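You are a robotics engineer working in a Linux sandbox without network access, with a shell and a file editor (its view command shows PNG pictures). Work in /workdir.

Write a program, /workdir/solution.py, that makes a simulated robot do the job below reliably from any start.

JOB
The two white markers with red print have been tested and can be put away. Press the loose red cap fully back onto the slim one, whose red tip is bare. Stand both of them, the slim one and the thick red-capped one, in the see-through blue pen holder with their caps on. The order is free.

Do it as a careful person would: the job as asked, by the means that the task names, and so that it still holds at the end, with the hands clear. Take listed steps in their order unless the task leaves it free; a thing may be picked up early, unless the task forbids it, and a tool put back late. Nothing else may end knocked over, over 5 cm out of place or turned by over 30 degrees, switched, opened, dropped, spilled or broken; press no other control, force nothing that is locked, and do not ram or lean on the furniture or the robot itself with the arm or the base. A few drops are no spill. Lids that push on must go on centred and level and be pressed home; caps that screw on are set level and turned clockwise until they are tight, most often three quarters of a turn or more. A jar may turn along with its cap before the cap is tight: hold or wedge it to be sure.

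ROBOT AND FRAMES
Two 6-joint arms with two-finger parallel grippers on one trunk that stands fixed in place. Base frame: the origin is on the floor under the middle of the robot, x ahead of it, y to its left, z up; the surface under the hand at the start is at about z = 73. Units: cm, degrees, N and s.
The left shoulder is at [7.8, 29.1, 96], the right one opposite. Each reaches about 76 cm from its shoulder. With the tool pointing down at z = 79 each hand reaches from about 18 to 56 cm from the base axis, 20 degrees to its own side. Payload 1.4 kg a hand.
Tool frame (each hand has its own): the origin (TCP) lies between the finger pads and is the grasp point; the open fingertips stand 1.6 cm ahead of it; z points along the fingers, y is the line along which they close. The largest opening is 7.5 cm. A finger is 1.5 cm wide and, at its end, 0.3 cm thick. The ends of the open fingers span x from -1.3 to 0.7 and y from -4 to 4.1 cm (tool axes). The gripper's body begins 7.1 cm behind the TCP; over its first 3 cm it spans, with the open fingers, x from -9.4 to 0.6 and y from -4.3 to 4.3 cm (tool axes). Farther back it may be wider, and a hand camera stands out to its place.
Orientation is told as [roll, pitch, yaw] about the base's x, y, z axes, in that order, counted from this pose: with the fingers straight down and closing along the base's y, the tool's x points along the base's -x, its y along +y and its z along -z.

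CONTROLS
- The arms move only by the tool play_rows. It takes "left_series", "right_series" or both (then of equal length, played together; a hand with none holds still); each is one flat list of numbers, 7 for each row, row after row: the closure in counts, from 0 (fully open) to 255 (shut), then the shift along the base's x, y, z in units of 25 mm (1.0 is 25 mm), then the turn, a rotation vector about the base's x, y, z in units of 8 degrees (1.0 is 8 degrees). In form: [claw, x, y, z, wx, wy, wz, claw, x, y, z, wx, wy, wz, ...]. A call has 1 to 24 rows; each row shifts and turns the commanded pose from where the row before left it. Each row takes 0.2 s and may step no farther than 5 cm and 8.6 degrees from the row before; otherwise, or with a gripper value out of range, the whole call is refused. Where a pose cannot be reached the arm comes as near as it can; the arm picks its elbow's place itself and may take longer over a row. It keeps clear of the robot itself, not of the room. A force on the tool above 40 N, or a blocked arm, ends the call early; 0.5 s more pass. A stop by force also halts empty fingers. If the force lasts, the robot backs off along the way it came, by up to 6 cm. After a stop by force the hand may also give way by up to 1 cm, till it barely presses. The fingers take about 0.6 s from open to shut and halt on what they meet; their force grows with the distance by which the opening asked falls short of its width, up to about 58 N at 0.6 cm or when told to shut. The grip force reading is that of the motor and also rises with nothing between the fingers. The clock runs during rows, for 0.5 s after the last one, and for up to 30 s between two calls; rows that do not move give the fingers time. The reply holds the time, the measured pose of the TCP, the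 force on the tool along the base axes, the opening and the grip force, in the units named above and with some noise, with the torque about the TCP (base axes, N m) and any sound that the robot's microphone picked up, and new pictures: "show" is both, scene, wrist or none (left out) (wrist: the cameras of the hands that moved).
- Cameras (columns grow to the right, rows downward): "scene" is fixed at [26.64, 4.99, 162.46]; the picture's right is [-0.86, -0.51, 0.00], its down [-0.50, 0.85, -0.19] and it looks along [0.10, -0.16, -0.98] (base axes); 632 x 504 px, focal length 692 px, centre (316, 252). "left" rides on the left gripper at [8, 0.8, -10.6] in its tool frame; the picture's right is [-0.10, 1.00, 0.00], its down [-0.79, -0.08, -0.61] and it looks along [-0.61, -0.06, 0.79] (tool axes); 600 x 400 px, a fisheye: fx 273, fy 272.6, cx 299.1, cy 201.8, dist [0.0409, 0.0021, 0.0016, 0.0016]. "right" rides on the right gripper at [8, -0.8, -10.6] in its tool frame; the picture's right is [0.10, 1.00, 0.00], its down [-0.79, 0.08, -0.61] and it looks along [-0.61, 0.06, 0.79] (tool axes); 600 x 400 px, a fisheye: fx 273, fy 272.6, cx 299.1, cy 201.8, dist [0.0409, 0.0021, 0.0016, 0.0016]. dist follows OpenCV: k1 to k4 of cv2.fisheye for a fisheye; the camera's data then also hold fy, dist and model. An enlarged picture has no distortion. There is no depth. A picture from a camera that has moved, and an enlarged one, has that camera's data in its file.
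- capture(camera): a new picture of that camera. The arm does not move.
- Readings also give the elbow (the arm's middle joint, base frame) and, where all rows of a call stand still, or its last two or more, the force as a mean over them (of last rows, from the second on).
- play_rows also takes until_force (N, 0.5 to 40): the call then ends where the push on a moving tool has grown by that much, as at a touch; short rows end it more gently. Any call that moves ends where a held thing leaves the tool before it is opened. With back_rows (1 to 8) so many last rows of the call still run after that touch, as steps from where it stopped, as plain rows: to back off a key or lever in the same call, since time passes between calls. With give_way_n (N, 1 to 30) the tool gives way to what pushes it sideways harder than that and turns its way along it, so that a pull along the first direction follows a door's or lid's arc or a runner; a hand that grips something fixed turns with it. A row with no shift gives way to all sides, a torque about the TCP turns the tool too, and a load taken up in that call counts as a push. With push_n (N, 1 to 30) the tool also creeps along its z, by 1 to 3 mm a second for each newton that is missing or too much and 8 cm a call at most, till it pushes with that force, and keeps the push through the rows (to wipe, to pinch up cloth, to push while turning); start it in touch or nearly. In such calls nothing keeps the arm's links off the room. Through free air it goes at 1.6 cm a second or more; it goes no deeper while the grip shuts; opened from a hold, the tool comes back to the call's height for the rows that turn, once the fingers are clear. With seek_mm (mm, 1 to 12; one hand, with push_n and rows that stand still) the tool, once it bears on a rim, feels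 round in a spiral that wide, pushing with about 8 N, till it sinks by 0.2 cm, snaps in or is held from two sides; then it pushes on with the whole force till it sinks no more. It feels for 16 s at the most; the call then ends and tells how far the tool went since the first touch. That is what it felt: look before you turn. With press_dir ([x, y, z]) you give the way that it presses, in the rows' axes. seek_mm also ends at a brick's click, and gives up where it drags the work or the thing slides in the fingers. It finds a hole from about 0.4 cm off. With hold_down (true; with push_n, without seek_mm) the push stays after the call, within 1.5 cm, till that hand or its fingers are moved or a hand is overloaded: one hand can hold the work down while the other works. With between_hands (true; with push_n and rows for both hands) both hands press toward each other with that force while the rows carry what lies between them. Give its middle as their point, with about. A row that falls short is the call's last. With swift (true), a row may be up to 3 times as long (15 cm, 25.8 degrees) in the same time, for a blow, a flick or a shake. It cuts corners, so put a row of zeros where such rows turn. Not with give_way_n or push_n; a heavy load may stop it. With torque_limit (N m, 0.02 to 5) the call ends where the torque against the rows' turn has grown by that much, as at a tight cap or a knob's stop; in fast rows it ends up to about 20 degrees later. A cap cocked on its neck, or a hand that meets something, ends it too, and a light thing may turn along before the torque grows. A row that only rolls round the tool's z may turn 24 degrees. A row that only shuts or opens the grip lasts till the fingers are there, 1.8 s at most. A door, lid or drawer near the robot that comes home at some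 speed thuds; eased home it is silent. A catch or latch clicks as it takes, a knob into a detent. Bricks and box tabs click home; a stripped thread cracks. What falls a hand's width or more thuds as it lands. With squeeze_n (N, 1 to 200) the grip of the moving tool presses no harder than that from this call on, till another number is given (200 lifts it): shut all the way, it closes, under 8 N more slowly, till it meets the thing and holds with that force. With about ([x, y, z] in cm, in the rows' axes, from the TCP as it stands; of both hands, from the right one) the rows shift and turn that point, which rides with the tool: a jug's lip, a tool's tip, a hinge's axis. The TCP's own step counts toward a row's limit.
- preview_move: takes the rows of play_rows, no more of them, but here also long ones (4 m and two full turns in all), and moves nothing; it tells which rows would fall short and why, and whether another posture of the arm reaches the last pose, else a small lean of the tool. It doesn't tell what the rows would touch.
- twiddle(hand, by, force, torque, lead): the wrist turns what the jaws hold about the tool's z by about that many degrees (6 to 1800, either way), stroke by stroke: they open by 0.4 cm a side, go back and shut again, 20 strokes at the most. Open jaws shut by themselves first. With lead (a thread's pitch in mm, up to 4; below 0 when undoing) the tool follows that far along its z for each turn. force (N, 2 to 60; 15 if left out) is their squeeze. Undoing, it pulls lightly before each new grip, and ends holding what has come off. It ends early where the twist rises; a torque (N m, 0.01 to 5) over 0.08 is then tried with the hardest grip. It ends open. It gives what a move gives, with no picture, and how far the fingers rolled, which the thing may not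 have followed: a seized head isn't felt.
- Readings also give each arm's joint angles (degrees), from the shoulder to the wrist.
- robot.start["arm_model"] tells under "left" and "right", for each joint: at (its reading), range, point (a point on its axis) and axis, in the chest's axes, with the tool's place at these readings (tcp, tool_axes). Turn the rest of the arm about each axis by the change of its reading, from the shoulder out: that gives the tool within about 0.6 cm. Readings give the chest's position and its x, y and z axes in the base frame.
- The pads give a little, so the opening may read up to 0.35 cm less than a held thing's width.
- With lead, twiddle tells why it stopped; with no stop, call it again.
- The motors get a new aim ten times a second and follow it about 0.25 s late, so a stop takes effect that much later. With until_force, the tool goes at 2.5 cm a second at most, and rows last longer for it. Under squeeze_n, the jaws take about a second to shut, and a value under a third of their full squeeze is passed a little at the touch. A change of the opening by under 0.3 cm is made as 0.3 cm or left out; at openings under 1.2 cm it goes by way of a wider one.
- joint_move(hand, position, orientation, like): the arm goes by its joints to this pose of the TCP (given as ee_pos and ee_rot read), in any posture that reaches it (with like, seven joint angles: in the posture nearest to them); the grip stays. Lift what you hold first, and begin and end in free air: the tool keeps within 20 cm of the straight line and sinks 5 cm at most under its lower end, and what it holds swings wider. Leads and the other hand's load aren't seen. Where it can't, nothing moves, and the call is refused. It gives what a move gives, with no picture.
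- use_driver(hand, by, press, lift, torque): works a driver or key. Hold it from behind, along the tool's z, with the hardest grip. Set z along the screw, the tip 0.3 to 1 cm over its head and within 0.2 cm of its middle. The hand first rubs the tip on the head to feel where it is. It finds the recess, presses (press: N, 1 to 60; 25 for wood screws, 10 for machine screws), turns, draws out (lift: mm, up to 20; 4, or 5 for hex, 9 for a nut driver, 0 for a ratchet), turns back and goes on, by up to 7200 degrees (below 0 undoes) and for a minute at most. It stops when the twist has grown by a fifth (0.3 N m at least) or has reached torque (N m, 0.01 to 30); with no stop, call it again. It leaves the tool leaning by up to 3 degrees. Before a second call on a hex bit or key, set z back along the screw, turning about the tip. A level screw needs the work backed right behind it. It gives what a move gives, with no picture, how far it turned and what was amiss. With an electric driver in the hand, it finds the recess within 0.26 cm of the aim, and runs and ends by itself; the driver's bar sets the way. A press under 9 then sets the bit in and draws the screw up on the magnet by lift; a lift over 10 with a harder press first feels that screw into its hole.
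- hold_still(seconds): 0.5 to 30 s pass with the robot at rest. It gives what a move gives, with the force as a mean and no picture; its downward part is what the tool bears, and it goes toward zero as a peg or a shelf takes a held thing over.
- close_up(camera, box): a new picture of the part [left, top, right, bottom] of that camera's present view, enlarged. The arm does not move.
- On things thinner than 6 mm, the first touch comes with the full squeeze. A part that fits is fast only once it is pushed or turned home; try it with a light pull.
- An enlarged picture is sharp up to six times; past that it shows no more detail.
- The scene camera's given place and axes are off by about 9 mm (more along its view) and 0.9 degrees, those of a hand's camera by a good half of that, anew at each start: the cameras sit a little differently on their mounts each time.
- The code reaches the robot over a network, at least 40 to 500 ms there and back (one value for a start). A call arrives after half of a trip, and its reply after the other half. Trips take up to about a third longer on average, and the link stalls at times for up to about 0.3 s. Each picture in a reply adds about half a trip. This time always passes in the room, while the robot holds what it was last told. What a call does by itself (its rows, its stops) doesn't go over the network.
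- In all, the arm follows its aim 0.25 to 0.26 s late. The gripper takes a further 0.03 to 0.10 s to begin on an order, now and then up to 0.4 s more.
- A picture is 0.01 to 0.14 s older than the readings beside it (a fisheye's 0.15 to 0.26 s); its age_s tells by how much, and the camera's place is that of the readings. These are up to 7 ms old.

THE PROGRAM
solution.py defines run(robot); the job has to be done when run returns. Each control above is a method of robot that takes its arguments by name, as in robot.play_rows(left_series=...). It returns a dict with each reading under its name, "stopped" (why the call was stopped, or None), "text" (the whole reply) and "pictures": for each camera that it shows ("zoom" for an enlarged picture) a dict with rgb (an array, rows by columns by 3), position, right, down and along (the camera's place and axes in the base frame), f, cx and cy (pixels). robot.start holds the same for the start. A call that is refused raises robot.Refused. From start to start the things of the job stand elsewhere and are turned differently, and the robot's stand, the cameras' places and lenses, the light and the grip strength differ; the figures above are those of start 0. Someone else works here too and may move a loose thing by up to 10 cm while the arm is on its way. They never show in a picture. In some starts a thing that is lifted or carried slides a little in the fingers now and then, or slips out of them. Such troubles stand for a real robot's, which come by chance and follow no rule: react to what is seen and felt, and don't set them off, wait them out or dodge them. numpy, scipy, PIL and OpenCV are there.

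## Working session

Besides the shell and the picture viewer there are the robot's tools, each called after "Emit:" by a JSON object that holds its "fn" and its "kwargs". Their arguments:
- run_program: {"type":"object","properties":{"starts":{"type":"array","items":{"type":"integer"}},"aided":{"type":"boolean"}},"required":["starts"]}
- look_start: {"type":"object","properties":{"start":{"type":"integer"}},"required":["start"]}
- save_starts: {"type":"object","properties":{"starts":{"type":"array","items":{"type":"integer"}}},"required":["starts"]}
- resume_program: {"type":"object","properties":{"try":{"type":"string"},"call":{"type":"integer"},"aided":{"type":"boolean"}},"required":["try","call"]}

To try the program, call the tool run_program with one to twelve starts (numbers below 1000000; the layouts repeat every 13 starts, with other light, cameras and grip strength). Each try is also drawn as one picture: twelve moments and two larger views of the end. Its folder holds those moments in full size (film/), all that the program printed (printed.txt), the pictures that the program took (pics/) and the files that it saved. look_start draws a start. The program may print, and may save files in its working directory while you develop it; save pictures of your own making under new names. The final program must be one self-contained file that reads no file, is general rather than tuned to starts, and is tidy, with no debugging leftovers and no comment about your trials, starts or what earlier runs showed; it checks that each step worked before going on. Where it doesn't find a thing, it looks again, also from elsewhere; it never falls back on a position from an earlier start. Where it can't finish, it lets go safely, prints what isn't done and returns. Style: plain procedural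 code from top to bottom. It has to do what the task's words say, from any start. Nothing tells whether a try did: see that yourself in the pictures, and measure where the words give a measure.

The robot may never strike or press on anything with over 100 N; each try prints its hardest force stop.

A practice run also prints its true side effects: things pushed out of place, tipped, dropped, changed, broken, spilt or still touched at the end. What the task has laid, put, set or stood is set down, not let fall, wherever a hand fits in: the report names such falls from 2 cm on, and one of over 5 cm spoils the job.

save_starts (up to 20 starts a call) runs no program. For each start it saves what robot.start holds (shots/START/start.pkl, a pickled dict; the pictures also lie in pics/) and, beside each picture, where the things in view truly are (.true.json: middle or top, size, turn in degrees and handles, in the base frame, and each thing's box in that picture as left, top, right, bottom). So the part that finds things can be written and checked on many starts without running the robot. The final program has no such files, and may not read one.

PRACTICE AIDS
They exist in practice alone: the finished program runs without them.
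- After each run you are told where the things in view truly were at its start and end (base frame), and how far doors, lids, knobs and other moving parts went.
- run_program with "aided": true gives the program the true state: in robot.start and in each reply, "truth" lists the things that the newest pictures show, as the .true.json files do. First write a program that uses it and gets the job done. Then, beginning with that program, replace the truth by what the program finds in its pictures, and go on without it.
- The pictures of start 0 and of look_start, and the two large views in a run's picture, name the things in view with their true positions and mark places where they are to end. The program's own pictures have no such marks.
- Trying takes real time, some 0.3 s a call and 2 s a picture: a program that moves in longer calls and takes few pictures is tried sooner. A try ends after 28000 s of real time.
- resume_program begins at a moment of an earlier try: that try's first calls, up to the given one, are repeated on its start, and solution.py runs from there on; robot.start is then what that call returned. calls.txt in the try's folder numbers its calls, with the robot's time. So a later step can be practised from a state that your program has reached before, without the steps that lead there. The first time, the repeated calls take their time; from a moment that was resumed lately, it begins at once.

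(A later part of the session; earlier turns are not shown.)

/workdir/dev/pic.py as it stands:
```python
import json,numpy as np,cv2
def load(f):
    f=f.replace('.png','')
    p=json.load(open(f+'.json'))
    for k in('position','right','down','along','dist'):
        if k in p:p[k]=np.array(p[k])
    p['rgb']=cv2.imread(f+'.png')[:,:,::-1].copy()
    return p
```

```bash
cd /workdir && cut -c1-330 runs/010_start3/printed.txt | head -220; ls runs/010_start3
```

```text
[0|0] travel left [25. 30. 95.] rows 6 spare 8.14
[2|1] travel right [ 25. -30.  95.] rows 6 spare 2.15
[4|4]    holder {top: ([50.71, -4.97, 85.46]), spin: (51.20), score: 0.97, tilt: ([-0.07, -0.13])}
[4|5]    find scene rough 0.68 thick mid [40.92  4.71 73.85] axis [-0.02 -1.    0.  ] score 0.70
[4|6]    find scene rough 0.66 thick mid [40.76 -4.75 73.85] axis [0. 1. 0.] score 0.56
[4|7]    find scene rough 0.31 thick mid [36.94 -0.12 73.85] axis [-0.87 -0.49  0.  ] score 0.18
[4|8]    find scene rough 0.31 thick mid [ 61.71 -22.07  73.85] axis [-0.91 -0.41  0.  ] score 0.21
[4|9]    find scene rough 0.81 bare mid [ 40.91 -12.14  73.65] axis [-0.02 -1.    0.  ] score 0.90
[4|10]    find scene rough 0.89 cap mid [30.95 -3.38 75.15] axis [0. 0. 1.] score 0.94
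[4|10] SURVEY [51.46 -5.12 83.9 ] [thick mid [40.92  4.71 73.85] axis [-0.02 -1.    0.  ] score 0.70, bare mid [ 40.91 -12.14  73.65] axis [-0.02 -1.    0.  ] score 0.90, cap mid [30.95 -3.38 75.15] axis [0. 0. 1.] score 0.94]
[4|10] TRUTH thick [39.8, 5.4, 73.8] y179 t90; slim [40.0, -11.6, 73.6] y180 t90; cap [29.9, -3.0, 75.1] y180 t0; holder [50.2, -4.5, 78.4] y12 t0
[4|10] take thick ((1.29), left, {name: thick, foot: ([12.03,  0.  ,  2.73]), axis: ([-0.99,  0.  , -0.14]), score: 1.0}, ([ 1.  , -0.02,  0.  ]))
[4|10] travel left [40.81 -0.65 81.88] rows 14 spare 0.3
[14|12]    pick thick mid [40.42  3.32 74.23] axis [-0.04 -1.    0.01] score 0.93 at [40.88 -0.86 82.58]
[17|14]    pick thick mid [40.22  3.35 74.26] axis [-0.05 -1.    0.01] score 0.91 at [40.09 -1.82 77.97]
[30|25]    touch -0.57
[32|27]    gap 1.65
[34|29]    grip left {name: thick, foot: ([12.03,  0.  ,  2.73]), axis: ([-0.99,  0.  , -0.14]), score: 1.0} -> {name: thick, foot: ([12.17,  0.25,  3.08]), axis: ([-0.98,  0.02, -0.18]), score: 0.85} gap 1.65
[34|29] insertion left ((0.22), ([2.46, 0.15, 0.  ]), ([0., 1., 0.]))
[34|29] lookout ((1.50), (([ 48.67, -21.27,  98.46]), ([[-0.22, -0.97,  0.12],[-0.71,  0.24,  0.66],[-0.67,  0.07, -0.74]])))
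[34|29] travel right [ 48.67 -21.27  98.46] rows 10 spare 0.3
[38|30] travel left [53.06 -5.45 99.42] rows 24 spare 0.3
[43|32]    grip left {name: thick, foot: ([12.17,  0.25,  3.08]), axis: ([-0.98,  0.02, -0.18]), score: 0.85} -> {name: thick, foot: ([12.14,  0.33,  3.13]), axis: ([-0.98,  0.01, -0.19]), score: 0.74} gap 1.65
[43|33]    watch {top: ([50.11, -4.29, 84.49]), spin: (52.76), score: 0.69, tilt: ([0.53, 0.48])} thick mid [54.09 -4.8  93.5 ] axis [ 0.06 -0.02  1.  ] score 0.57 own thick mid [53.83 -5.18 94.75] axis [-0.02  0.    1.  ] score 0.74
[43|33]    holder for hand [50.4  -4.8  85.73] [50.5  -4.03 85.31] butt [53.94 -5.19 87.83]
[43|33] TRUTH thick [54.0, -5.3, 92.6] y-51 t3; slim [40.0, -11.6, 73.6] y180 t90; holder [50.2, -4.5, 78.4] y12 t0
[43|33] enter miss [ 0.79 -1.35  2.51] offset [2.45 0.22 0.  ]
[48|37]    watch {top: ([50.13, -4.09, 84.39]), spin: (52.36), score: 0.75, tilt: ([1.16, 0.65])} thick mid [53.12 -3.34 92.45] axis [ 0.08 -0.02  1.  ] score 0.61 own thick mid [52.87 -3.79 93.69] axis [0. 0. 1.] score 0.74
[48|37]    holder for hand [50.42 -4.7  85.6 ] [50.51 -3.99 85.21] butt [52.86 -3.81 86.76]
[48|37] TRUTH thick [53.1, -3.8, 91.5] y-51 t4; slim [40.0, -11.6, 73.6] y180 t90; holder [50.2, -4.5, 78.4] y12 t0
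[48|37] enter miss [-0.08  0.01  1.56] offset [2.45 0.2  0.  ]
[59|46]    rim -1.75
[68|53]    floor 0.5
[72|57]    in holder right thick mid [52.89 -3.77 81.04] axis [ 0.   -0.03  1.  ] score 0.95
[72|57] travel left [25. 30. 95.] rows 15 spare 0.16
[77|58] travel right [ 25. -30.  95.] rows 10 spare 0.3
[80|61]    holder {top: ([50.84, -5.  , 85.41]), spin: (50.74), score: 0.97, tilt: ([-0.03, -0.08])}
[80|62]    find scene rough 0.81 bare mid [ 40.91 -12.14  73.65] axis [-0.02 -1.    0.  ] score 0.90
[80|63]    find scene rough 0.89 cap mid [30.93 -3.37 75.15] axis [0. 0. 1.] score 0.94
[80|63] SURVEY [51.56 -5.15 83.9 ] [bare mid [ 40.91 -12.14  73.65] axis [-0.02 -1.    0.  ] score 0.90, cap mid [30.93 -3.37 75.15] axis [0. 0. 1.] score 0.94]
[80|63] TRUTH thick [53.1, -3.9, 80.0] y-62 t0; slim [40.0, -11.6, 73.6] y180 t90; cap [29.9, -3.0, 75.1] y180 t0; holder [50.3, -4.5, 78.4] y11 t0
[80|63] take cap ((0.01), left, {name: cap, foot: ([0.67, 0.  , 3.41]), axis: ([-0.37,  0.  , -0.93]), score: 1.0}, ([ 0.94, -0.34,  0.  ]))
[80|63] travel left [31.15 -2.76 83.41] rows 15 spare 0.3
[87|65]    pick cap mid [30.18 -5.55 75.54] axis [-0.04  0.03  1.  ] score 0.96 at [31.2  -2.38 83.6 ]
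[89|67]    pick cap mid [29.98 -5.37 75.73] axis [-0.04  0.01  1.  ] score 0.85 at [30.64 -5.44 80.05]
[97|71]    gap 1.39
[99|73]    grip left {name: cap, foot: ([0.67, 0.  , 3.41]), axis: ([-0.37,  0.  , -0.93]), score: 1.0} -> {name: cap, foot: ([0.72, 0.55, 3.3 ]), axis: ([-0.39,  0.  , -0.92]), score: 0.73} gap 1.39
[99|73] travel left [31. 24. 88.] rows 16 spare 0.3
[104|74] take bare ((0.11), right, {name: bare, foot: ([-7.35,  0.  ,  3.57]), axis: ([ 0.94,  0.  , -0.34]), score: 1.0}, ([-1.  ,  0.02,  0.  ]))
[104|74] travel right [ 40.87 -13.91  81.49] rows 13 spare 0.3
[107|76]    pick bare mid [ 39.8  -11.13  73.91] axis [ 0.   -1.   -0.01] score 0.94 at [ 41.13 -13.99  82.13]
[110|78]    pick bare mid [ 39.84 -11.26  73.85] axis [-0.   -1.   -0.01] score 0.90 at [ 39.88 -12.9   77.59]
[117|84]    touch 0.03
[120|86]    gap 1.12
[121|88]    grip right {name: bare, foot: ([-7.35,  0.  ,  3.57]), axis: ([ 0.94,  0.  , -0.34]), score: 1.0} -> {name: bare, foot: ([-7.24,  0.11,  3.53]), axis: ([ 0.94, -0.01, -0.34]), score: 0.61} gap 1.12
[121|88] capping ((0.55), ([31., -4., 73.]), ([0.87, 0.5 , 0.  ]), ([ 0.82, -0.57,  0.  ]))
[121|88] travel right [31.39 -4.81 84.  ] rows 27 spare 0.3
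[129|91]    grip right {name: bare, foot: ([-7.24,  0.11,  3.53]), axis: ([ 0.94, -0.01, -0.34]), score: 0.61} -> {name: bare, foot: ([-6.67,  0.03,  4.12]), axis: ([ 0.91, -0.01, -0.42]), score: 0.55} gap 1.12
[137|97] stand 0.68
[137|97] travel left [31.06 -2.95 92.33] rows 16 spare 0.3
[141|99]    grip left {name: cap, foot: ([0.72, 0.55, 3.3 ]), axis: ([-0.39,  0.  , -0.92]), score: 0.73} -> {name: cap, foot: ([0.72, 0.57, 3.33]), axis: ([-0.39,  0.01, -0.92]), score: 0.80} gap 1.39
[141|101]    sight bare mid [31.27 -3.87 80.13] axis [ 0.01 -0.04  1.  ] score 0.75 cap mid [31.25 -3.56 91.24] axis [-0.  0.  1.] score 0.00 cap mid [31.25 -3.57 91.25] axis [-0.  0.  1.] score 0.64 bare mid [31.64 -4.36 81.53] axis [ 0.01 -0.04  1.  ] score 0.51 bare mid [32.31 -4.84 81.56] axis [-0.11  0.05  0.99] score 0.63
[146|102] travel left [31. 24. 88.] rows 16 spare 2.42
[150|103] travel right [ 31. -24.  88.] rows 17 spare 0.3
[154|106]    holder {top: ([50.83, -5.  , 85.43]), spin: (50.72), score: 0.97, tilt: ([-0.03, -0.06])}
[154|106] SURVEY [51.56 -5.15 83.9 ] []
[154|106] TRUTH thick [53.1, -3.9, 80.0] y-62 t0; slim [32.2, -23.8, 86.7] y97 t81; cap [30.5, 24.1, 86.4] y-70 t13; holder [50.3, -4.5, 78.4] y11 t0
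[154|106] capping ((0.65), ([31., -4., 73.]), ([0.9 , 0.44, 0.  ]), ([ 0.82, -0.57,  0.  ]))
[154|106] travel right [31.46 -4.8  83.79] rows 16 spare 0.3
[160|108]    grip right {name: bare, foot: ([-6.67,  0.03,  4.12]), axis: ([ 0.91, -0.01, -0.42]), score: 0.55} -> {name: bare, foot: ([-7.16, -0.02,  3.75]), axis: ([ 0.94, -0.  , -0.35]), score: 0.56} gap 1.12
[167|114] stand 0.34
[167|114] travel left [30.88 -2.85 92.03] rows 16 spare 0.3
[171|116]    grip left {name: cap, foot: ([0.72, 0.57, 3.33]), axis: ([-0.39,  0.01, -0.92]), score: 0.80} -> {name: cap, foot: ([0.7 , 0.57, 3.3 ]), axis: ([-0.38,  0.01, -0.92]), score: 0.79} gap 1.39
[171|118]    sight bare mid [31.17 -3.78 79.74] axis [ 0.01 -0.03  1.  ] score 0.75 cap mid [31.2  -3.38 90.94] axis [-0.01 -0.    1.  ] score 0.00 cap mid [31.2  -3.39 90.94] axis [-0.01 -0.    1.  ] score 0.64 bare mid [31.67 -4.12 79.72] axis [ 0.01 -0.03  1.  ] score 0.07 bare mid [32.15 -4.45 79.72] axis [-0.04  0.01  1.  ]
[176|119] travel left [31. 24. 88.] rows 16 spare 2.46
[180|120] travel right [ 31. -24.  88.] rows 17 spare 0.3
[184|123]    holder {top: ([50.83, -5.  , 85.42]), spin: (50.71), score: 0.97, tilt: ([-0.02, -0.11])}
[184|123] SURVEY [51.56 -5.15 83.9 ] []
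[184|123] TRUTH thick [53.1, -3.9, 80.0] y-62 t0; slim [32.2, -23.9, 86.6] y97 t81; cap [30.6, 24.2, 86.4] y-70 t13; holder [50.3, -4.5, 78.4] y11 t0
[184|123] capping ((0.51), ([31., -4., 73.]), ([0.87, 0.5 , 0.  ]), ([ 0.77, -0.64,  0.  ]))
[184|123] travel right [31.54 -4.83 84.03] rows 16 spare 0.3
[190|125]    grip right {name: bare, foot: ([-7.16, -0.02,  3.75]), axis: ([ 0.94, -0.  , -0.35]), score: 0.56} -> {name: bare, foot: ([-7.25, -0.03,  3.75]), axis: ([ 0.94, -0.  , -0.34]), score: 0.53} gap 1.12
[198|131] stand 0.29
[198|131] travel left [31.08 -2.85 91.93] rows 17 spare 0.3
[202|133]    grip left {name: cap, foot: ([0.7 , 0.57, 3.3 ]), axis: ([-0.38,  0.01, -0.92]), score: 0.79} -> {name: cap, foot: ([0.72, 0.58, 3.34]), axis: ([-0.38,  0.01, -0.93]), score: 0.80} gap 1.39
[202|135]    sight bare mid [31.22 -3.69 79.69] axis [ 0.   -0.02  1.  ] score 0.76 cap mid [32.31 -3.02 91.24] axis [-0.05 -0.02  1.  ] score 0.87 cap mid [31.32 -3.46 90.74] axis [-0.01  0.    1.  ] score 0.74 bare mid [31.29 -5.37 80.67] axis [ 0.   -0.02  1.  ] score 0.66 bare mid [31.66 -5.71 80.69] axis [-0.07  0.03  1.  ]
[202|135]    offset [0.63 2.89 2.36] resid [-0.01  0.02 -0.01 -0.02] tilts [-2.66 -3.65] lean [-0.77 -7.56 -0.  ]
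[202|135] align 0 miss 3.01 gap 2.29 angle 7.53
[202|135] TRUTH slim [31.0, -3.8, 79.4] y63 t1; cap [31.5, -1.3, 90.2] y162 t3
[209|141]    sight bare mid [31.24 -3.67 79.68] axis [ 0.   -0.03  1.  ] score 0.78 cap mid [31.15 -3.99 89.18] axis [0.11 0.03 0.99] score 0.68 cap mid [30.63 -6.08 89.79] axis [0.02 0.13 0.99] score 0.65 bare mid [30.87 -5.92 80.08] axis [ 0.   -0.03  1.  ] score 0.75 bare mid [31.29 -6.26 80.09] axis [-0.07  0.03  1.  ] score
[209|141]    offset [-0.3  -0.31  1.14] resid [-0.    0.01 -0.   -0.02] tilts [ 7.02 -0.54] lean [5.03 5.63 0.  ]
[209|141] align 1 miss 0.41 gap 1.14 angle 7.52
[209|141] TRUTH slim [31.0, -3.8, 79.4] y63 t1; cap [30.8, -3.9, 88.9] y161 t8
[215|146]    sight bare mid [31.24 -3.66 79.69] axis [ 0.   -0.02  1.  ] score 0.77 cap mid [31.4  -3.9  88.95] axis [ 0.01 -0.03  1.  ] score 0.64 cap mid [30.68 -5.97 89.3 ] axis [-0.08  0.04  1.  ] score 0.53 bare mid [30.77 -5.91 80.04] axis [ 0.   -0.02  1.  ] score 0.70 bare mid [31.18 -6.23 80.06] axis [-0.07  0.03  1.  ]
[215|146]    offset [0.1  0.01 0.76] resid [-0.    0.01 -0.   -0.01] tilts [0.49 0.98] lean [-0.1   1.47  0.  ]
[215|146] align 2 miss 0.1 gap 0.76 angle 1.48
[215|146] TRUTH slim [31.0, -3.8, 79.4] y63 t1; cap [30.9, -3.7, 88.6] y161 t2
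[218|147]    slide 4.08 [ 0.03 -0.19 -0.  ] lag 0.52 R [31.76 -4.62 81.4 ]
[219|148]    slide 3.74 [ 0.03 -0.11 -0.  ] lag 0.54 R [31.77 -4.62 81.4 ]
[220|149]    slide 3.39 [-0.06 -0.06 -0.  ] lag 0.54 R [31.77 -4.62 81.4 ]
[221|150]    slide 3.09 [ 0.04 -0.03 -0.  ] lag 0.59 R [31.77 -4.61 81.4 ]
[222|151]    slide 2.72 [0.03 0.02 0.  ] lag 0.56 R [31.77 -4.61 81.4 ]
[223|152]    slide 2.39 [ 0.03 -0.05 -0.  ] lag 0.59 R [31.77 -4.61 81.39]
[224|153]    slide 2.04 [-0.03 -0.06 -0.  ] lag 0.59 R [31.77 -4.61 81.39]
[225|154]    slide 1.72 [-0.08  0.06  0.  ] lag 0.61 R [31.77 -4.61 81.39]
[226|155]    slide 1.4 [-0.06  0.02  0.  ] lag 0.64 R [31.77 -4.61 81.39]
[227|156]    slide 1.05 [-0.04 -0.01 -0.  ] lag 0.64 R [31.77 -4.6  81.39]
[228|157]    slide 0.65 [ 0.   -0.01 -0.  ] lag 0.59 R [31.77 -4.6  81.39]
[230|158]    slide 0.32 [0.03 0.06 0.  ] lag 0.61 R [31.77 -4.6  81.39]
[231|159]    slide 0.16 [0.03 0.03 0.  ] lag 0.8 R [31.77 -4.6  81.39]
[232|160]    slide 0.13 [0.03 0.02 0.  ] lag 1.12 R [31.77 -4.6  81.39]
[232|161]    seat cap mid [31.23 -3.79 84.81] axis [-0.   -0.03  1.  ] score 0.52 9.33
[232|161] short 0.13 9.33
[234|162]    press 8 [-0.09  0.11 -0.06] [0.2  0.07 0.13] F [1.1, -2.1, 8.2] R [31.78 -4.6  81.38]
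[234|162] TRUTH slim [31.0, -3.7, 79.4] y63 t1; cap [30.8, -3.7, 84.6] y161 t2
[236|163]    press 14 [-0.2   0.24 -0.22] [0.85 0.5  0.15] F [-3.1, 3.5, 13.4] R [31.77 -4.59 81.37]
[236|163] TRUTH slim [31.0, -3.7, 79.4] y63 t1; cap [30.8, -3.7, 84.6] y161 t2
[237|164] TEXT [heard: snap]
[237|164]    press 20 [-0.23  0.3  -0.42] [1.23 0.78 0.07] F [-0.9, 0.0, 19.3] R [31.78 -4.59 81.36]
[237|164] TRUTH slim [31.0, -3.7, 79.4] y63 t1; cap [30.8, -3.7, 84.6] y161 t2
[239|165]    press 26 [-0.39  0.51 -0.84] [2.12 1.5  0.16] F [-1.5, -0.2, 25.6] R [31.78 -4.59 81.38]
[239|165] TRUTH slim [31.0, -3.7, 79.4] y63 t1; cap [30.8, -3.7, 84.6] y161 t2
[240|166]    press 32 [-0.48  0.54 -1.18] [2.83 2.01 0.15] F [-0.9, -1.2, 32.5] R [31.78 -4.59 81.37]
[240|166] TRUTH slim [31.0, -3.7, 79.4] y63 t1; cap [30.8, -3.7, 84.6] y161 t2
[244|168]    seat cap mid [31.26 -3.76 84.78] axis [ 0.   -0.03  1.  ] score 0.51 9.3
[247|170] travel left [25. 30. 95.] rows 17 spare 0.3
[252|171] put down 0.6
[252|171] travel right [ 36.39 -16.85  78.68] rows 17 spare 0.3
[264|179]    set down 0.02
[269|182] travel right [ 25. -30.  95.] rows 11 spare 0.3
[272|185]    holder {top: ([50.83, -5.  , 85.42]), spin: (50.72), score: 0.97, tilt: ([-0.04, -0.08])}
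[272|186]    find scene rough 0.94 slim mid [ 37.98 -18.68  73.65] axis [-0.49  0.87  0.  ] score 0.92
[272|186] SURVEY [51.56 -5.15 83.9 ] [slim mid [ 37.98 -18.68  73.65] axis [-0.49  0.87  0.  ] score 0.92]
[272|186] TRUTH thick [53.1, -3.9, 80.0] y-62 t0; slim [37.5, -18.4, 73.7] y30 t90; cap [34.9, -14.0, 73.6] y-150 t90; holder [50.3, -4.5, 78.4] y11 t0
[272|186] take slim ((0.31), right, {name: slim, foot: ([11.43,  0.  ,  4.36]), axis: ([-0.96,  0.  , -0.28]), score: 1.0}, ([-0.87, -0.49,  0.  ]))
[272|186] travel right [ 35.36 -13.97  81.69] rows 17 spare 0.3
[279|188]    pick slim mid [ 36.82 -17.68  73.51] axis [-0.5   0.87  0.03] score 0.94 at [ 35.53 -13.95  81.91]
[281|190]    pick slim mid [ 36.88 -17.73  73.6 ] axis [-0.5   0.87  0.03] score 0.91 at [ 34.47 -13.04  77.98]
[289|197]    touch -0.28
[292|199]    gap 1.37
[294|201]    grip right {name: slim, foot: ([11.43,  0.  ,  4.36]), axis: ([-0.96,  0.  , -0.28]), score: 1.0} -> {name: slim, foot: ([11.53, -0.17,  4.65]), axis: ([-0.95,  0.01, -0.31]), score: 0.75} gap 1.37
[294|201] insertion right ((0.20), ([-2.46, -0.12,  0.  ]), ([0.17, 0.98, 0.  ]))
[294|201] lookout ((1.47), (([48.73, 10.94, 98.37]), ([[-0.22,  0.97,  0.12],[ 0.71,  0.24, -0.66],[-0.67, -0.06, -0.74]])))
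[294|201] travel left [48.73 10.94 98.37] rows 10 spare 8.14
[297|202] travel right [ 48.23  -5.09 101.8 ] rows 21 spare 0.17
[302|204]    grip right {name: slim, foot: ([11.53, -0.17,  4.65]), axis: ([-0.95,  0.01, -0.31]), score: 0.75} -> {name: slim, foot: ([11.54, -0.12,  4.71]), axis: ([-0.95,  0.01, -0.31]), score: 0.72} gap 1.37
[302|205]    watch {top: ([51.71, -6.15, 84.49]), spin: (408.39), score: 0.51, tilt: ([ 0.33, -0.82])} slim mid [49.11 -7.7  96.1 ] axis [-0.04  0.03  1.  ] score 0.44 own slim mid [48.77 -5.25 95.2 ] axis [0.02 0.02 1.  ] score 0.73
[302|205]    holder for hand [51.03 -3.64 83.58] [51.   -3.51 83.66] butt [48.66 -5.37 88.4 ]
[302|205] TRUTH thick [53.1, -3.9, 80.0] y-62 t0; slim [48.5, -5.3, 94.7] y-47 t3; holder [50.3, -4.5, 78.4] y11 t0
[302|205] enter miss [ 0.32 -1.62  4.75] offset [-2.46 -0.02  0.  ]
[308|209]    watch {top: ([51.68, -5.95, 84.61]), spin: (48.52), score: 0.51, tilt: ([-0.  , -1.08])} slim mid [49.24 -6.41 92.17] axis [-0.05  0.01  1.  ] score 0.49 own slim mid [48.49 -3.51 91.57] axis [0. 0. 1.] score 0.73
[308|209]    holder for hand [50.59 -3.04 84.01] [50.6  -3.09 83.99] butt [48.47 -3.54 84.77]
[308|209] TRUTH thick [53.1, -3.9, 80.0] y-62 t0; slim [48.3, -3.8, 91.1] y-48 t2; holder [50.3, -4.5, 78.4] y11 t0
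[308|209] enter miss [ 0.37 -0.38  0.79] offset [-2.46 -0.03  0.  ]
[315|214]    rim -1.6
[324|222]    floor -0.04
[329|226]    in holder left slim mid [49.76 -3.23 81.49] axis [-0.06 -0.02  1.  ] score 0.97
[329|226] travel left [25. 30. 95.] rows 10 spare 4.44
[333|227] travel right [ 25. -30.  95.] rows 14 spare 0.3
[336|229] TRUTH thick [53.3, -3.7, 80.0] y-67 t0; slim [48.3, -3.1, 79.9] y-48 t0; cap [48.3, -3.1, 85.0] y50 t0; holder [50.5, -4.1, 78.4] y6 t0
arg_001.pkl
arg_002.pkl
arg_003.pkl
arg_004.pkl
arg_005.pkl
arg_006.pkl
arg_007.pkl
arg_008.pkl
arg_009.pkl
arg_010.pkl
arg_011.pkl
arg_012.pkl
arg_013.pkl
arg_014.pkl
arg_015.pkl
arg_016.pkl
arg_017.pkl
arg_018.pkl
arg_019.pkl
arg_020.pkl
arg_021.pkl
arg_022.pkl
arg_023.pkl
arg_024.pkl
arg_025.pkl
arg_026.pkl
arg_027.pkl
arg_028.pkl
arg_029.pkl
arg_030.pkl
arg_031.pkl
arg_032.pkl
arg_033.pkl
arg_034.pkl
arg_035.pkl
arg_036.pkl
arg_037.pkl
arg_038.pkl
arg_039.pkl
arg_040.pkl
arg_041.pkl
arg_042.pkl
arg_043.pkl
arg_044.pkl
arg_045.pkl
arg_046.pkl
arg_047.pkl
arg_048.pkl
arg_049.pkl
arg_050.pkl
arg_051.pkl
arg_052.pkl
arg_053.pkl
arg_054.pkl
arg_055.pkl
arg_056.pkl
arg_057.pkl
arg_058.pkl
arg_059.pkl
arg_060.pkl
arg_061.pkl
arg_062.pkl
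arg_063.pkl
arg_064.pkl
arg_065.pkl
arg_066.pkl
arg_067.pkl
arg_068.pkl
arg_069.pkl
calls.txt
film
film.png
fit_001_holder.jpg
fit_002_thick.jpg
fit_003_thick.jpg
fit_004_thick.jpg
fit_005_thick.jpg
fit_006_bare.jpg
fit_007_cap.jpg
fit_008_thick.jpg
fit_009_thick.jpg
fit_010_thick.jpg
fit_011_thick.jpg
fit_012_holder.jpg
fit_013_thick.jpg
fit_014_holder.jpg
fit_015_thick.jpg
fit_016_thick.jpg
fit_017_holder.jpg
fit_018_bare.jpg
fit_019_cap.jpg
fit_020_cap.jpg
fit_021_cap.jpg
fit_022_cap.jpg
fit_023_bare.jpg
fit_024_bare.jpg
fit_025_bare.jpg
fit_026_bare.jpg
fit_027_cap.jpg
fit_028_bare.jpg
fit_029_cap.jpg
fit_030_bare.jpg
fit_031_bare.jpg
fit_032_holder.jpg
fit_033_bare.jpg
fit_034_cap.jpg
fit_035_bare.jpg
fit_036_cap.jpg
fit_037_bare.jpg
fit_038_bare.jpg
fit_039_holder.jpg
fit_040_bare.jpg
fit_041_cap.jpg
fit_042_bare.jpg
fit_043_cap.jpg
fit_044_cap.jpg
fit_045_bare.jpg
fit_046_bare.jpg
fit_047_bare.jpg
fit_048_cap.jpg
fit_049_cap.jpg
fit_050_bare.jpg
fit_051_bare.jpg
fit_052_bare.jpg
fit_053_cap.jpg
fit_054_cap.jpg
fit_055_bare.jpg
fit_056_bare.jpg
fit_057_cap.jpg
fit_058_cap.jpg
fit_059_holder.jpg
fit_060_slim.jpg
fit_061_slim.jpg
fit_062_slim.jpg
fit_063_slim.jpg
fit_064_slim.jpg
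fit_065_holder.jpg
fit_066_slim.jpg
fit_067_holder.jpg
fit_068_slim.jpg
fit_069_slim.jpg
pics
printed.txt
solution.py
state_032_insert.pkl
state_099_align.pkl
state_116_align.pkl
state_133_align.pkl
state_204_insert.pkl
```

View /workdir/start0/pics/000_scene.png

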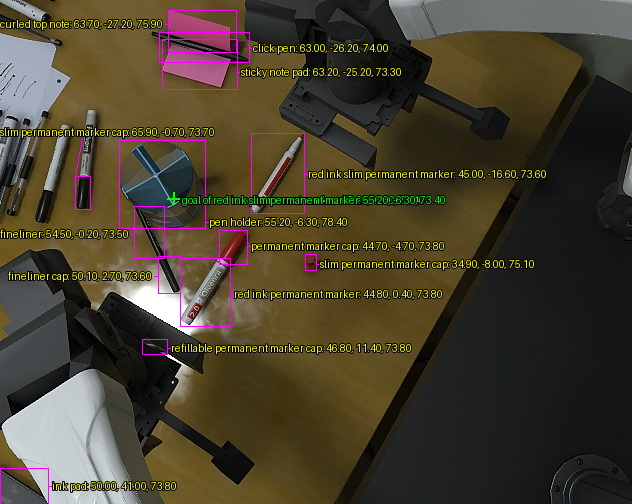

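```bash
cd /workdir && cat dev/mont.py dev/t4.py dev/sub.py; cd runs/010_start3 && python3 ../../dev/mont.py ../../dev/a.png 5 400 fit_04[2-9]*.jpg fit_05[0-8]*.jpg; ls pics | head -100; sed -n 130,150p calls.txt | cut -c1-200
```

```text
import sys
from PIL import Image, ImageDraw
out=sys.argv[1]; cols=int(sys.argv[2]); w=int(sys.argv[3]); fs=sys.argv[4:]
ims=[Image.open(f).convert('RGB') for f in fs]
ims=[i.resize((w,int(i.height*w/i.width)),Image.LANCZOS) for i in ims]
h=max(i.height for i in ims)
rows=(len(ims)+cols-1)//cols
W=Image.new('RGB',(w*cols,h*rows))
for k,(i,f) in enumerate(zip(ims,fs)):
    ImageDraw.Draw(i).text((3,3),'/'.join(f.split('/')[-3:]),fill=(0,255,0))
    W.paste(i,(w*(k%cols),h*(k//cols)))
W.save(out)
import sys,pickle,json,glob,time,os; sys.path.insert(0,'dev')
exec(''.join(open(f'src/{n}.py').read() for n in('a_base','dbg','b_vision')))
from pic import load
os.system('rm -rf /tmp/f; mkdir /tmp/f'); FITDIR[0]='/tmp/f/'
D='runs/009_start3/pics/'
def T(name,mid,axis): axis=unit(axis); return make_thing(name,np.array(mid)-axis*LENGTH[name]/2,axis)
def resid():
    p,m,t=EDGES[0]; out=[]
    side=p[:,3]==0
    for s0,s1,*_ in SHAPES[last]:
        for a,b in ([(s0,s1)] if s1-s0<3 else [(s0,(s0+s1)/2),((s0+s1)/2,s1)]):
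            k=side&(p[:,0]>a)&(p[:,0]<b)
            if k.sum()>1: out.append(f"{a:.1f}-{b:.1f}:{np.median(m[k&(p[:,2]>0)]):+.3f}/{np.median(m[k&(p[:,2]<0)]):+.3f}")
    for s in np.unique(p[~side,0]): out.append(f"end{s}:{np.median(m[~side&(p[:,0]==s)]):+.3f}")
    return ' '.join(out)
for f,g,sh,sw in [('006_zoom',T('thick',[40.4,4.9,75.4],[0,-1,0]),[.6,.5,.8],[6,2]),('007_zoom',T('bare',[40.4,-12,75.2],[0,-1,0]),[.6,.5,.8],[6,2]),
  ('008_zoom',T('cap',[30.9,-3.3,76.7],UP),[.6,.5,.8],[2,2]),('098_zoom',T('cap',[27.6,-2.7,75.2],[-.66,-.75,0]),[.6,.5,.8],[6,2]),
  ('011_zoom',T('thick',[40.9,4.6,73.85],[0,-1,0]),[1.3,1.3,.6],[4,2]),('013_zoom',T('thick',[40.3,3.3,73.85],[0,-1,0]),[.4,.4,.6],[3,2]),
  ('078_zoom',T('cap',[31,-3.4,75.15],UP),[.6,1.3,1.3],[3,3]),('080_zoom',T('cap',[30.6,-4.2,75.15],UP),[.6,1.3,1.3],[3,3]),
  ('101_zoom',T('cap',[27,-2.8,73.66],[-.66,-.75,0]),[1.3,1.3,.6],[4,2]),('103_zoom',T('cap',[25.8,-3.4,73.66],[-.66,-.75,0]),[1.3,1.3,.6],[4,2]),
  ('101_zoom',T('cap',[27,-2.8,73.66],[.66,.75,0]),[1.3,1.3,.6],[4,2]),('103_zoom',T('cap',[25.8,-3.4,73.66],[.66,.75,0]),[1.3,1.3,.6],[4,2]),
  ('039_zoom',T('thick',[54.5,-4.5,92.9],UP),[1,1.5,1.5],[4,4]),('043_zoom',T('thick',[52.7,-3.7,92.4],UP),[1,1.5,1.5],[4,4]),]:
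    v=make_view(load(D+f)); t=time.time(); last=g['name']
    r=fit_thing(v,g,sh,sw,[.9,.5,.25,.12]); print(f,show(r),'px %.3f'%pixel_size(v,middle(r)),round(time.time()-t,1)); print('     ',resid())
def sub(f,*pairs):
    s=open(f).read()
    for a,b in zip(pairs[::2],pairs[1::2]):
        assert s.count(a)>=1,(f,a)
        s=s.replace(a,b)
    open(f,'w').write(s)
000_left.json
000_left.png
000_right.json
000_right.png
000_scene.json
000_scene.png
003_scene.json
003_scene.png
004_zoom.json
004_zoom.png
005_zoom.json
005_zoom.png
006_zoom.json
006_zoom.png
007_zoom.json
007_zoom.png
008_zoom.json
008_zoom.png
009_zoom.json
009_zoom.png
010_zoom.json
010_zoom.png
013_zoom.json
013_zoom.png
016_zoom.json
016_zoom.png
034_zoom.json
034_zoom.png
038_zoom.json
038_zoom.png
039_zoom.json
039_zoom.png
044_zoom.json
044_zoom.png
068_zoom.json
068_zoom.png
072_scene.json
072_scene.png
073_zoom.json
073_zoom.png
074_zoom.json
074_zoom.png
075_zoom.json
075_zoom.png
078_zoom.json
078_zoom.png
080_zoom.json
080_zoom.png
088_zoom.json
088_zoom.png
092_zoom.json
092_zoom.png
094_zoom.json
094_zoom.png
106_zoom.json
106_zoom.png
110_zoom.json
110_zoom.png
119_zoom.json
119_zoom.png
120_zoom.json
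120_zoom.png
121_zoom.json
121_zoom.png
127_scene.json
127_scene.png
128_zoom.json
128_zoom.png
130_zoom.json
130_zoom.png
139_zoom.json
139_zoom.png
141_zoom.json
141_zoom.png
142_zoom.json
142_zoom.png
147_scene.json
147_scene.png
148_zoom.json
148_zoom.png
150_zoom.json
150_zoom.png
159_zoom.json
159_zoom.png
160_zoom.json
160_zoom.png
161_zoom.json
161_zoom.png
167_zoom.json
167_zoom.png
168_zoom.json
168_zoom.png
172_zoom.json
172_zoom.png
173_zoom.json
173_zoom.png
190_zoom.json
190_zoom.png
198_zoom.json
198_zoom.png
130 196.6 s play_rows
131 197.7 s play_rows
132 202.1 s play_rows
133 202.5 s close_up
134 203.2 s close_up
135 204.2 s close_up
136 206.3 s play_rows
137 207.3 s play_rows
138 208.4 s play_rows
139 209.4 s play_rows
140 209.8 s close_up
141 210.6 s close_up
142 212.8 s play_rows
143 213.8 s play_rows
144 214.9 s play_rows
145 215.2 s close_up
146 216.1 s close_up
147 217.8 s play_rows
148 218.9 s play_rows
149 220.0 s play_rows
150 221.1 s play_rows
```

View /workdir/dev/a.png

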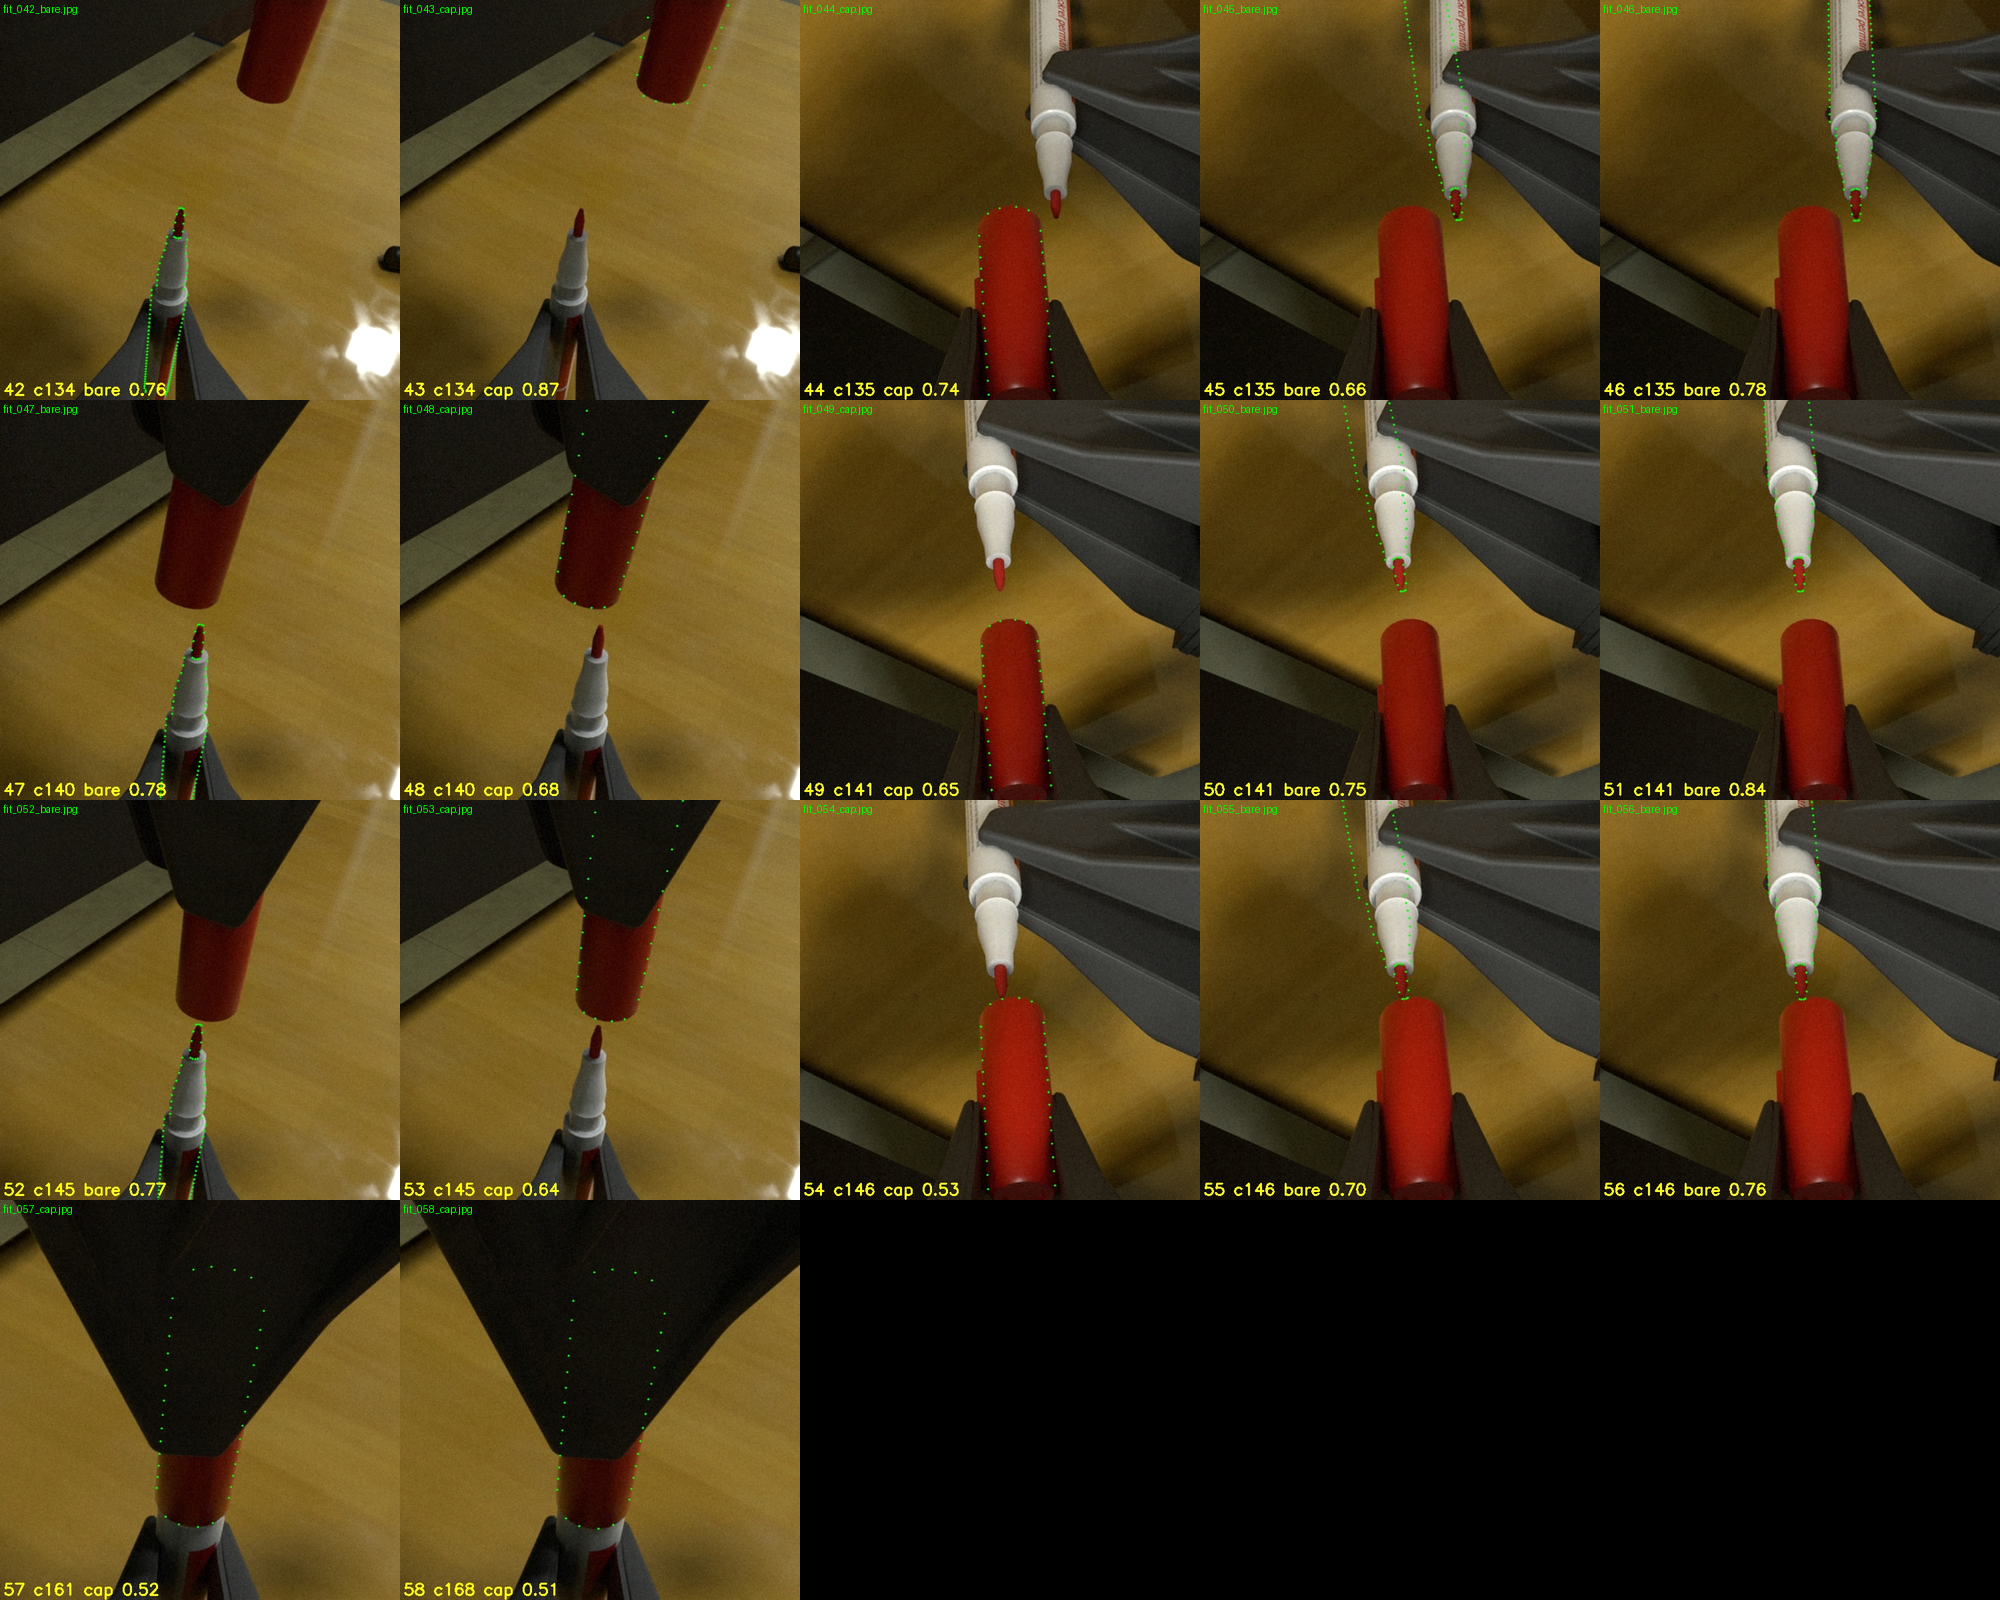

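```bash
cd /workdir/runs/009_start3 && ls pics | tail -30 | grep png; python3 ../../dev/mont.py ../../dev/a.png 3 600 pics/098_zoom.png pics/101_zoom.png pics/103_zoom.png pics/008_zoom.png pics/078_zoom.png pics/080_zoom.png
```

```text
078_zoom.png
080_zoom.png
095_scene.png
096_zoom.png
097_zoom.png
098_zoom.png
101_zoom.png
103_zoom.png
107_scene.png
108_zoom.png
109_zoom.png
110_zoom.png
112_zoom.png
115_zoom.png
119_scene.png
```

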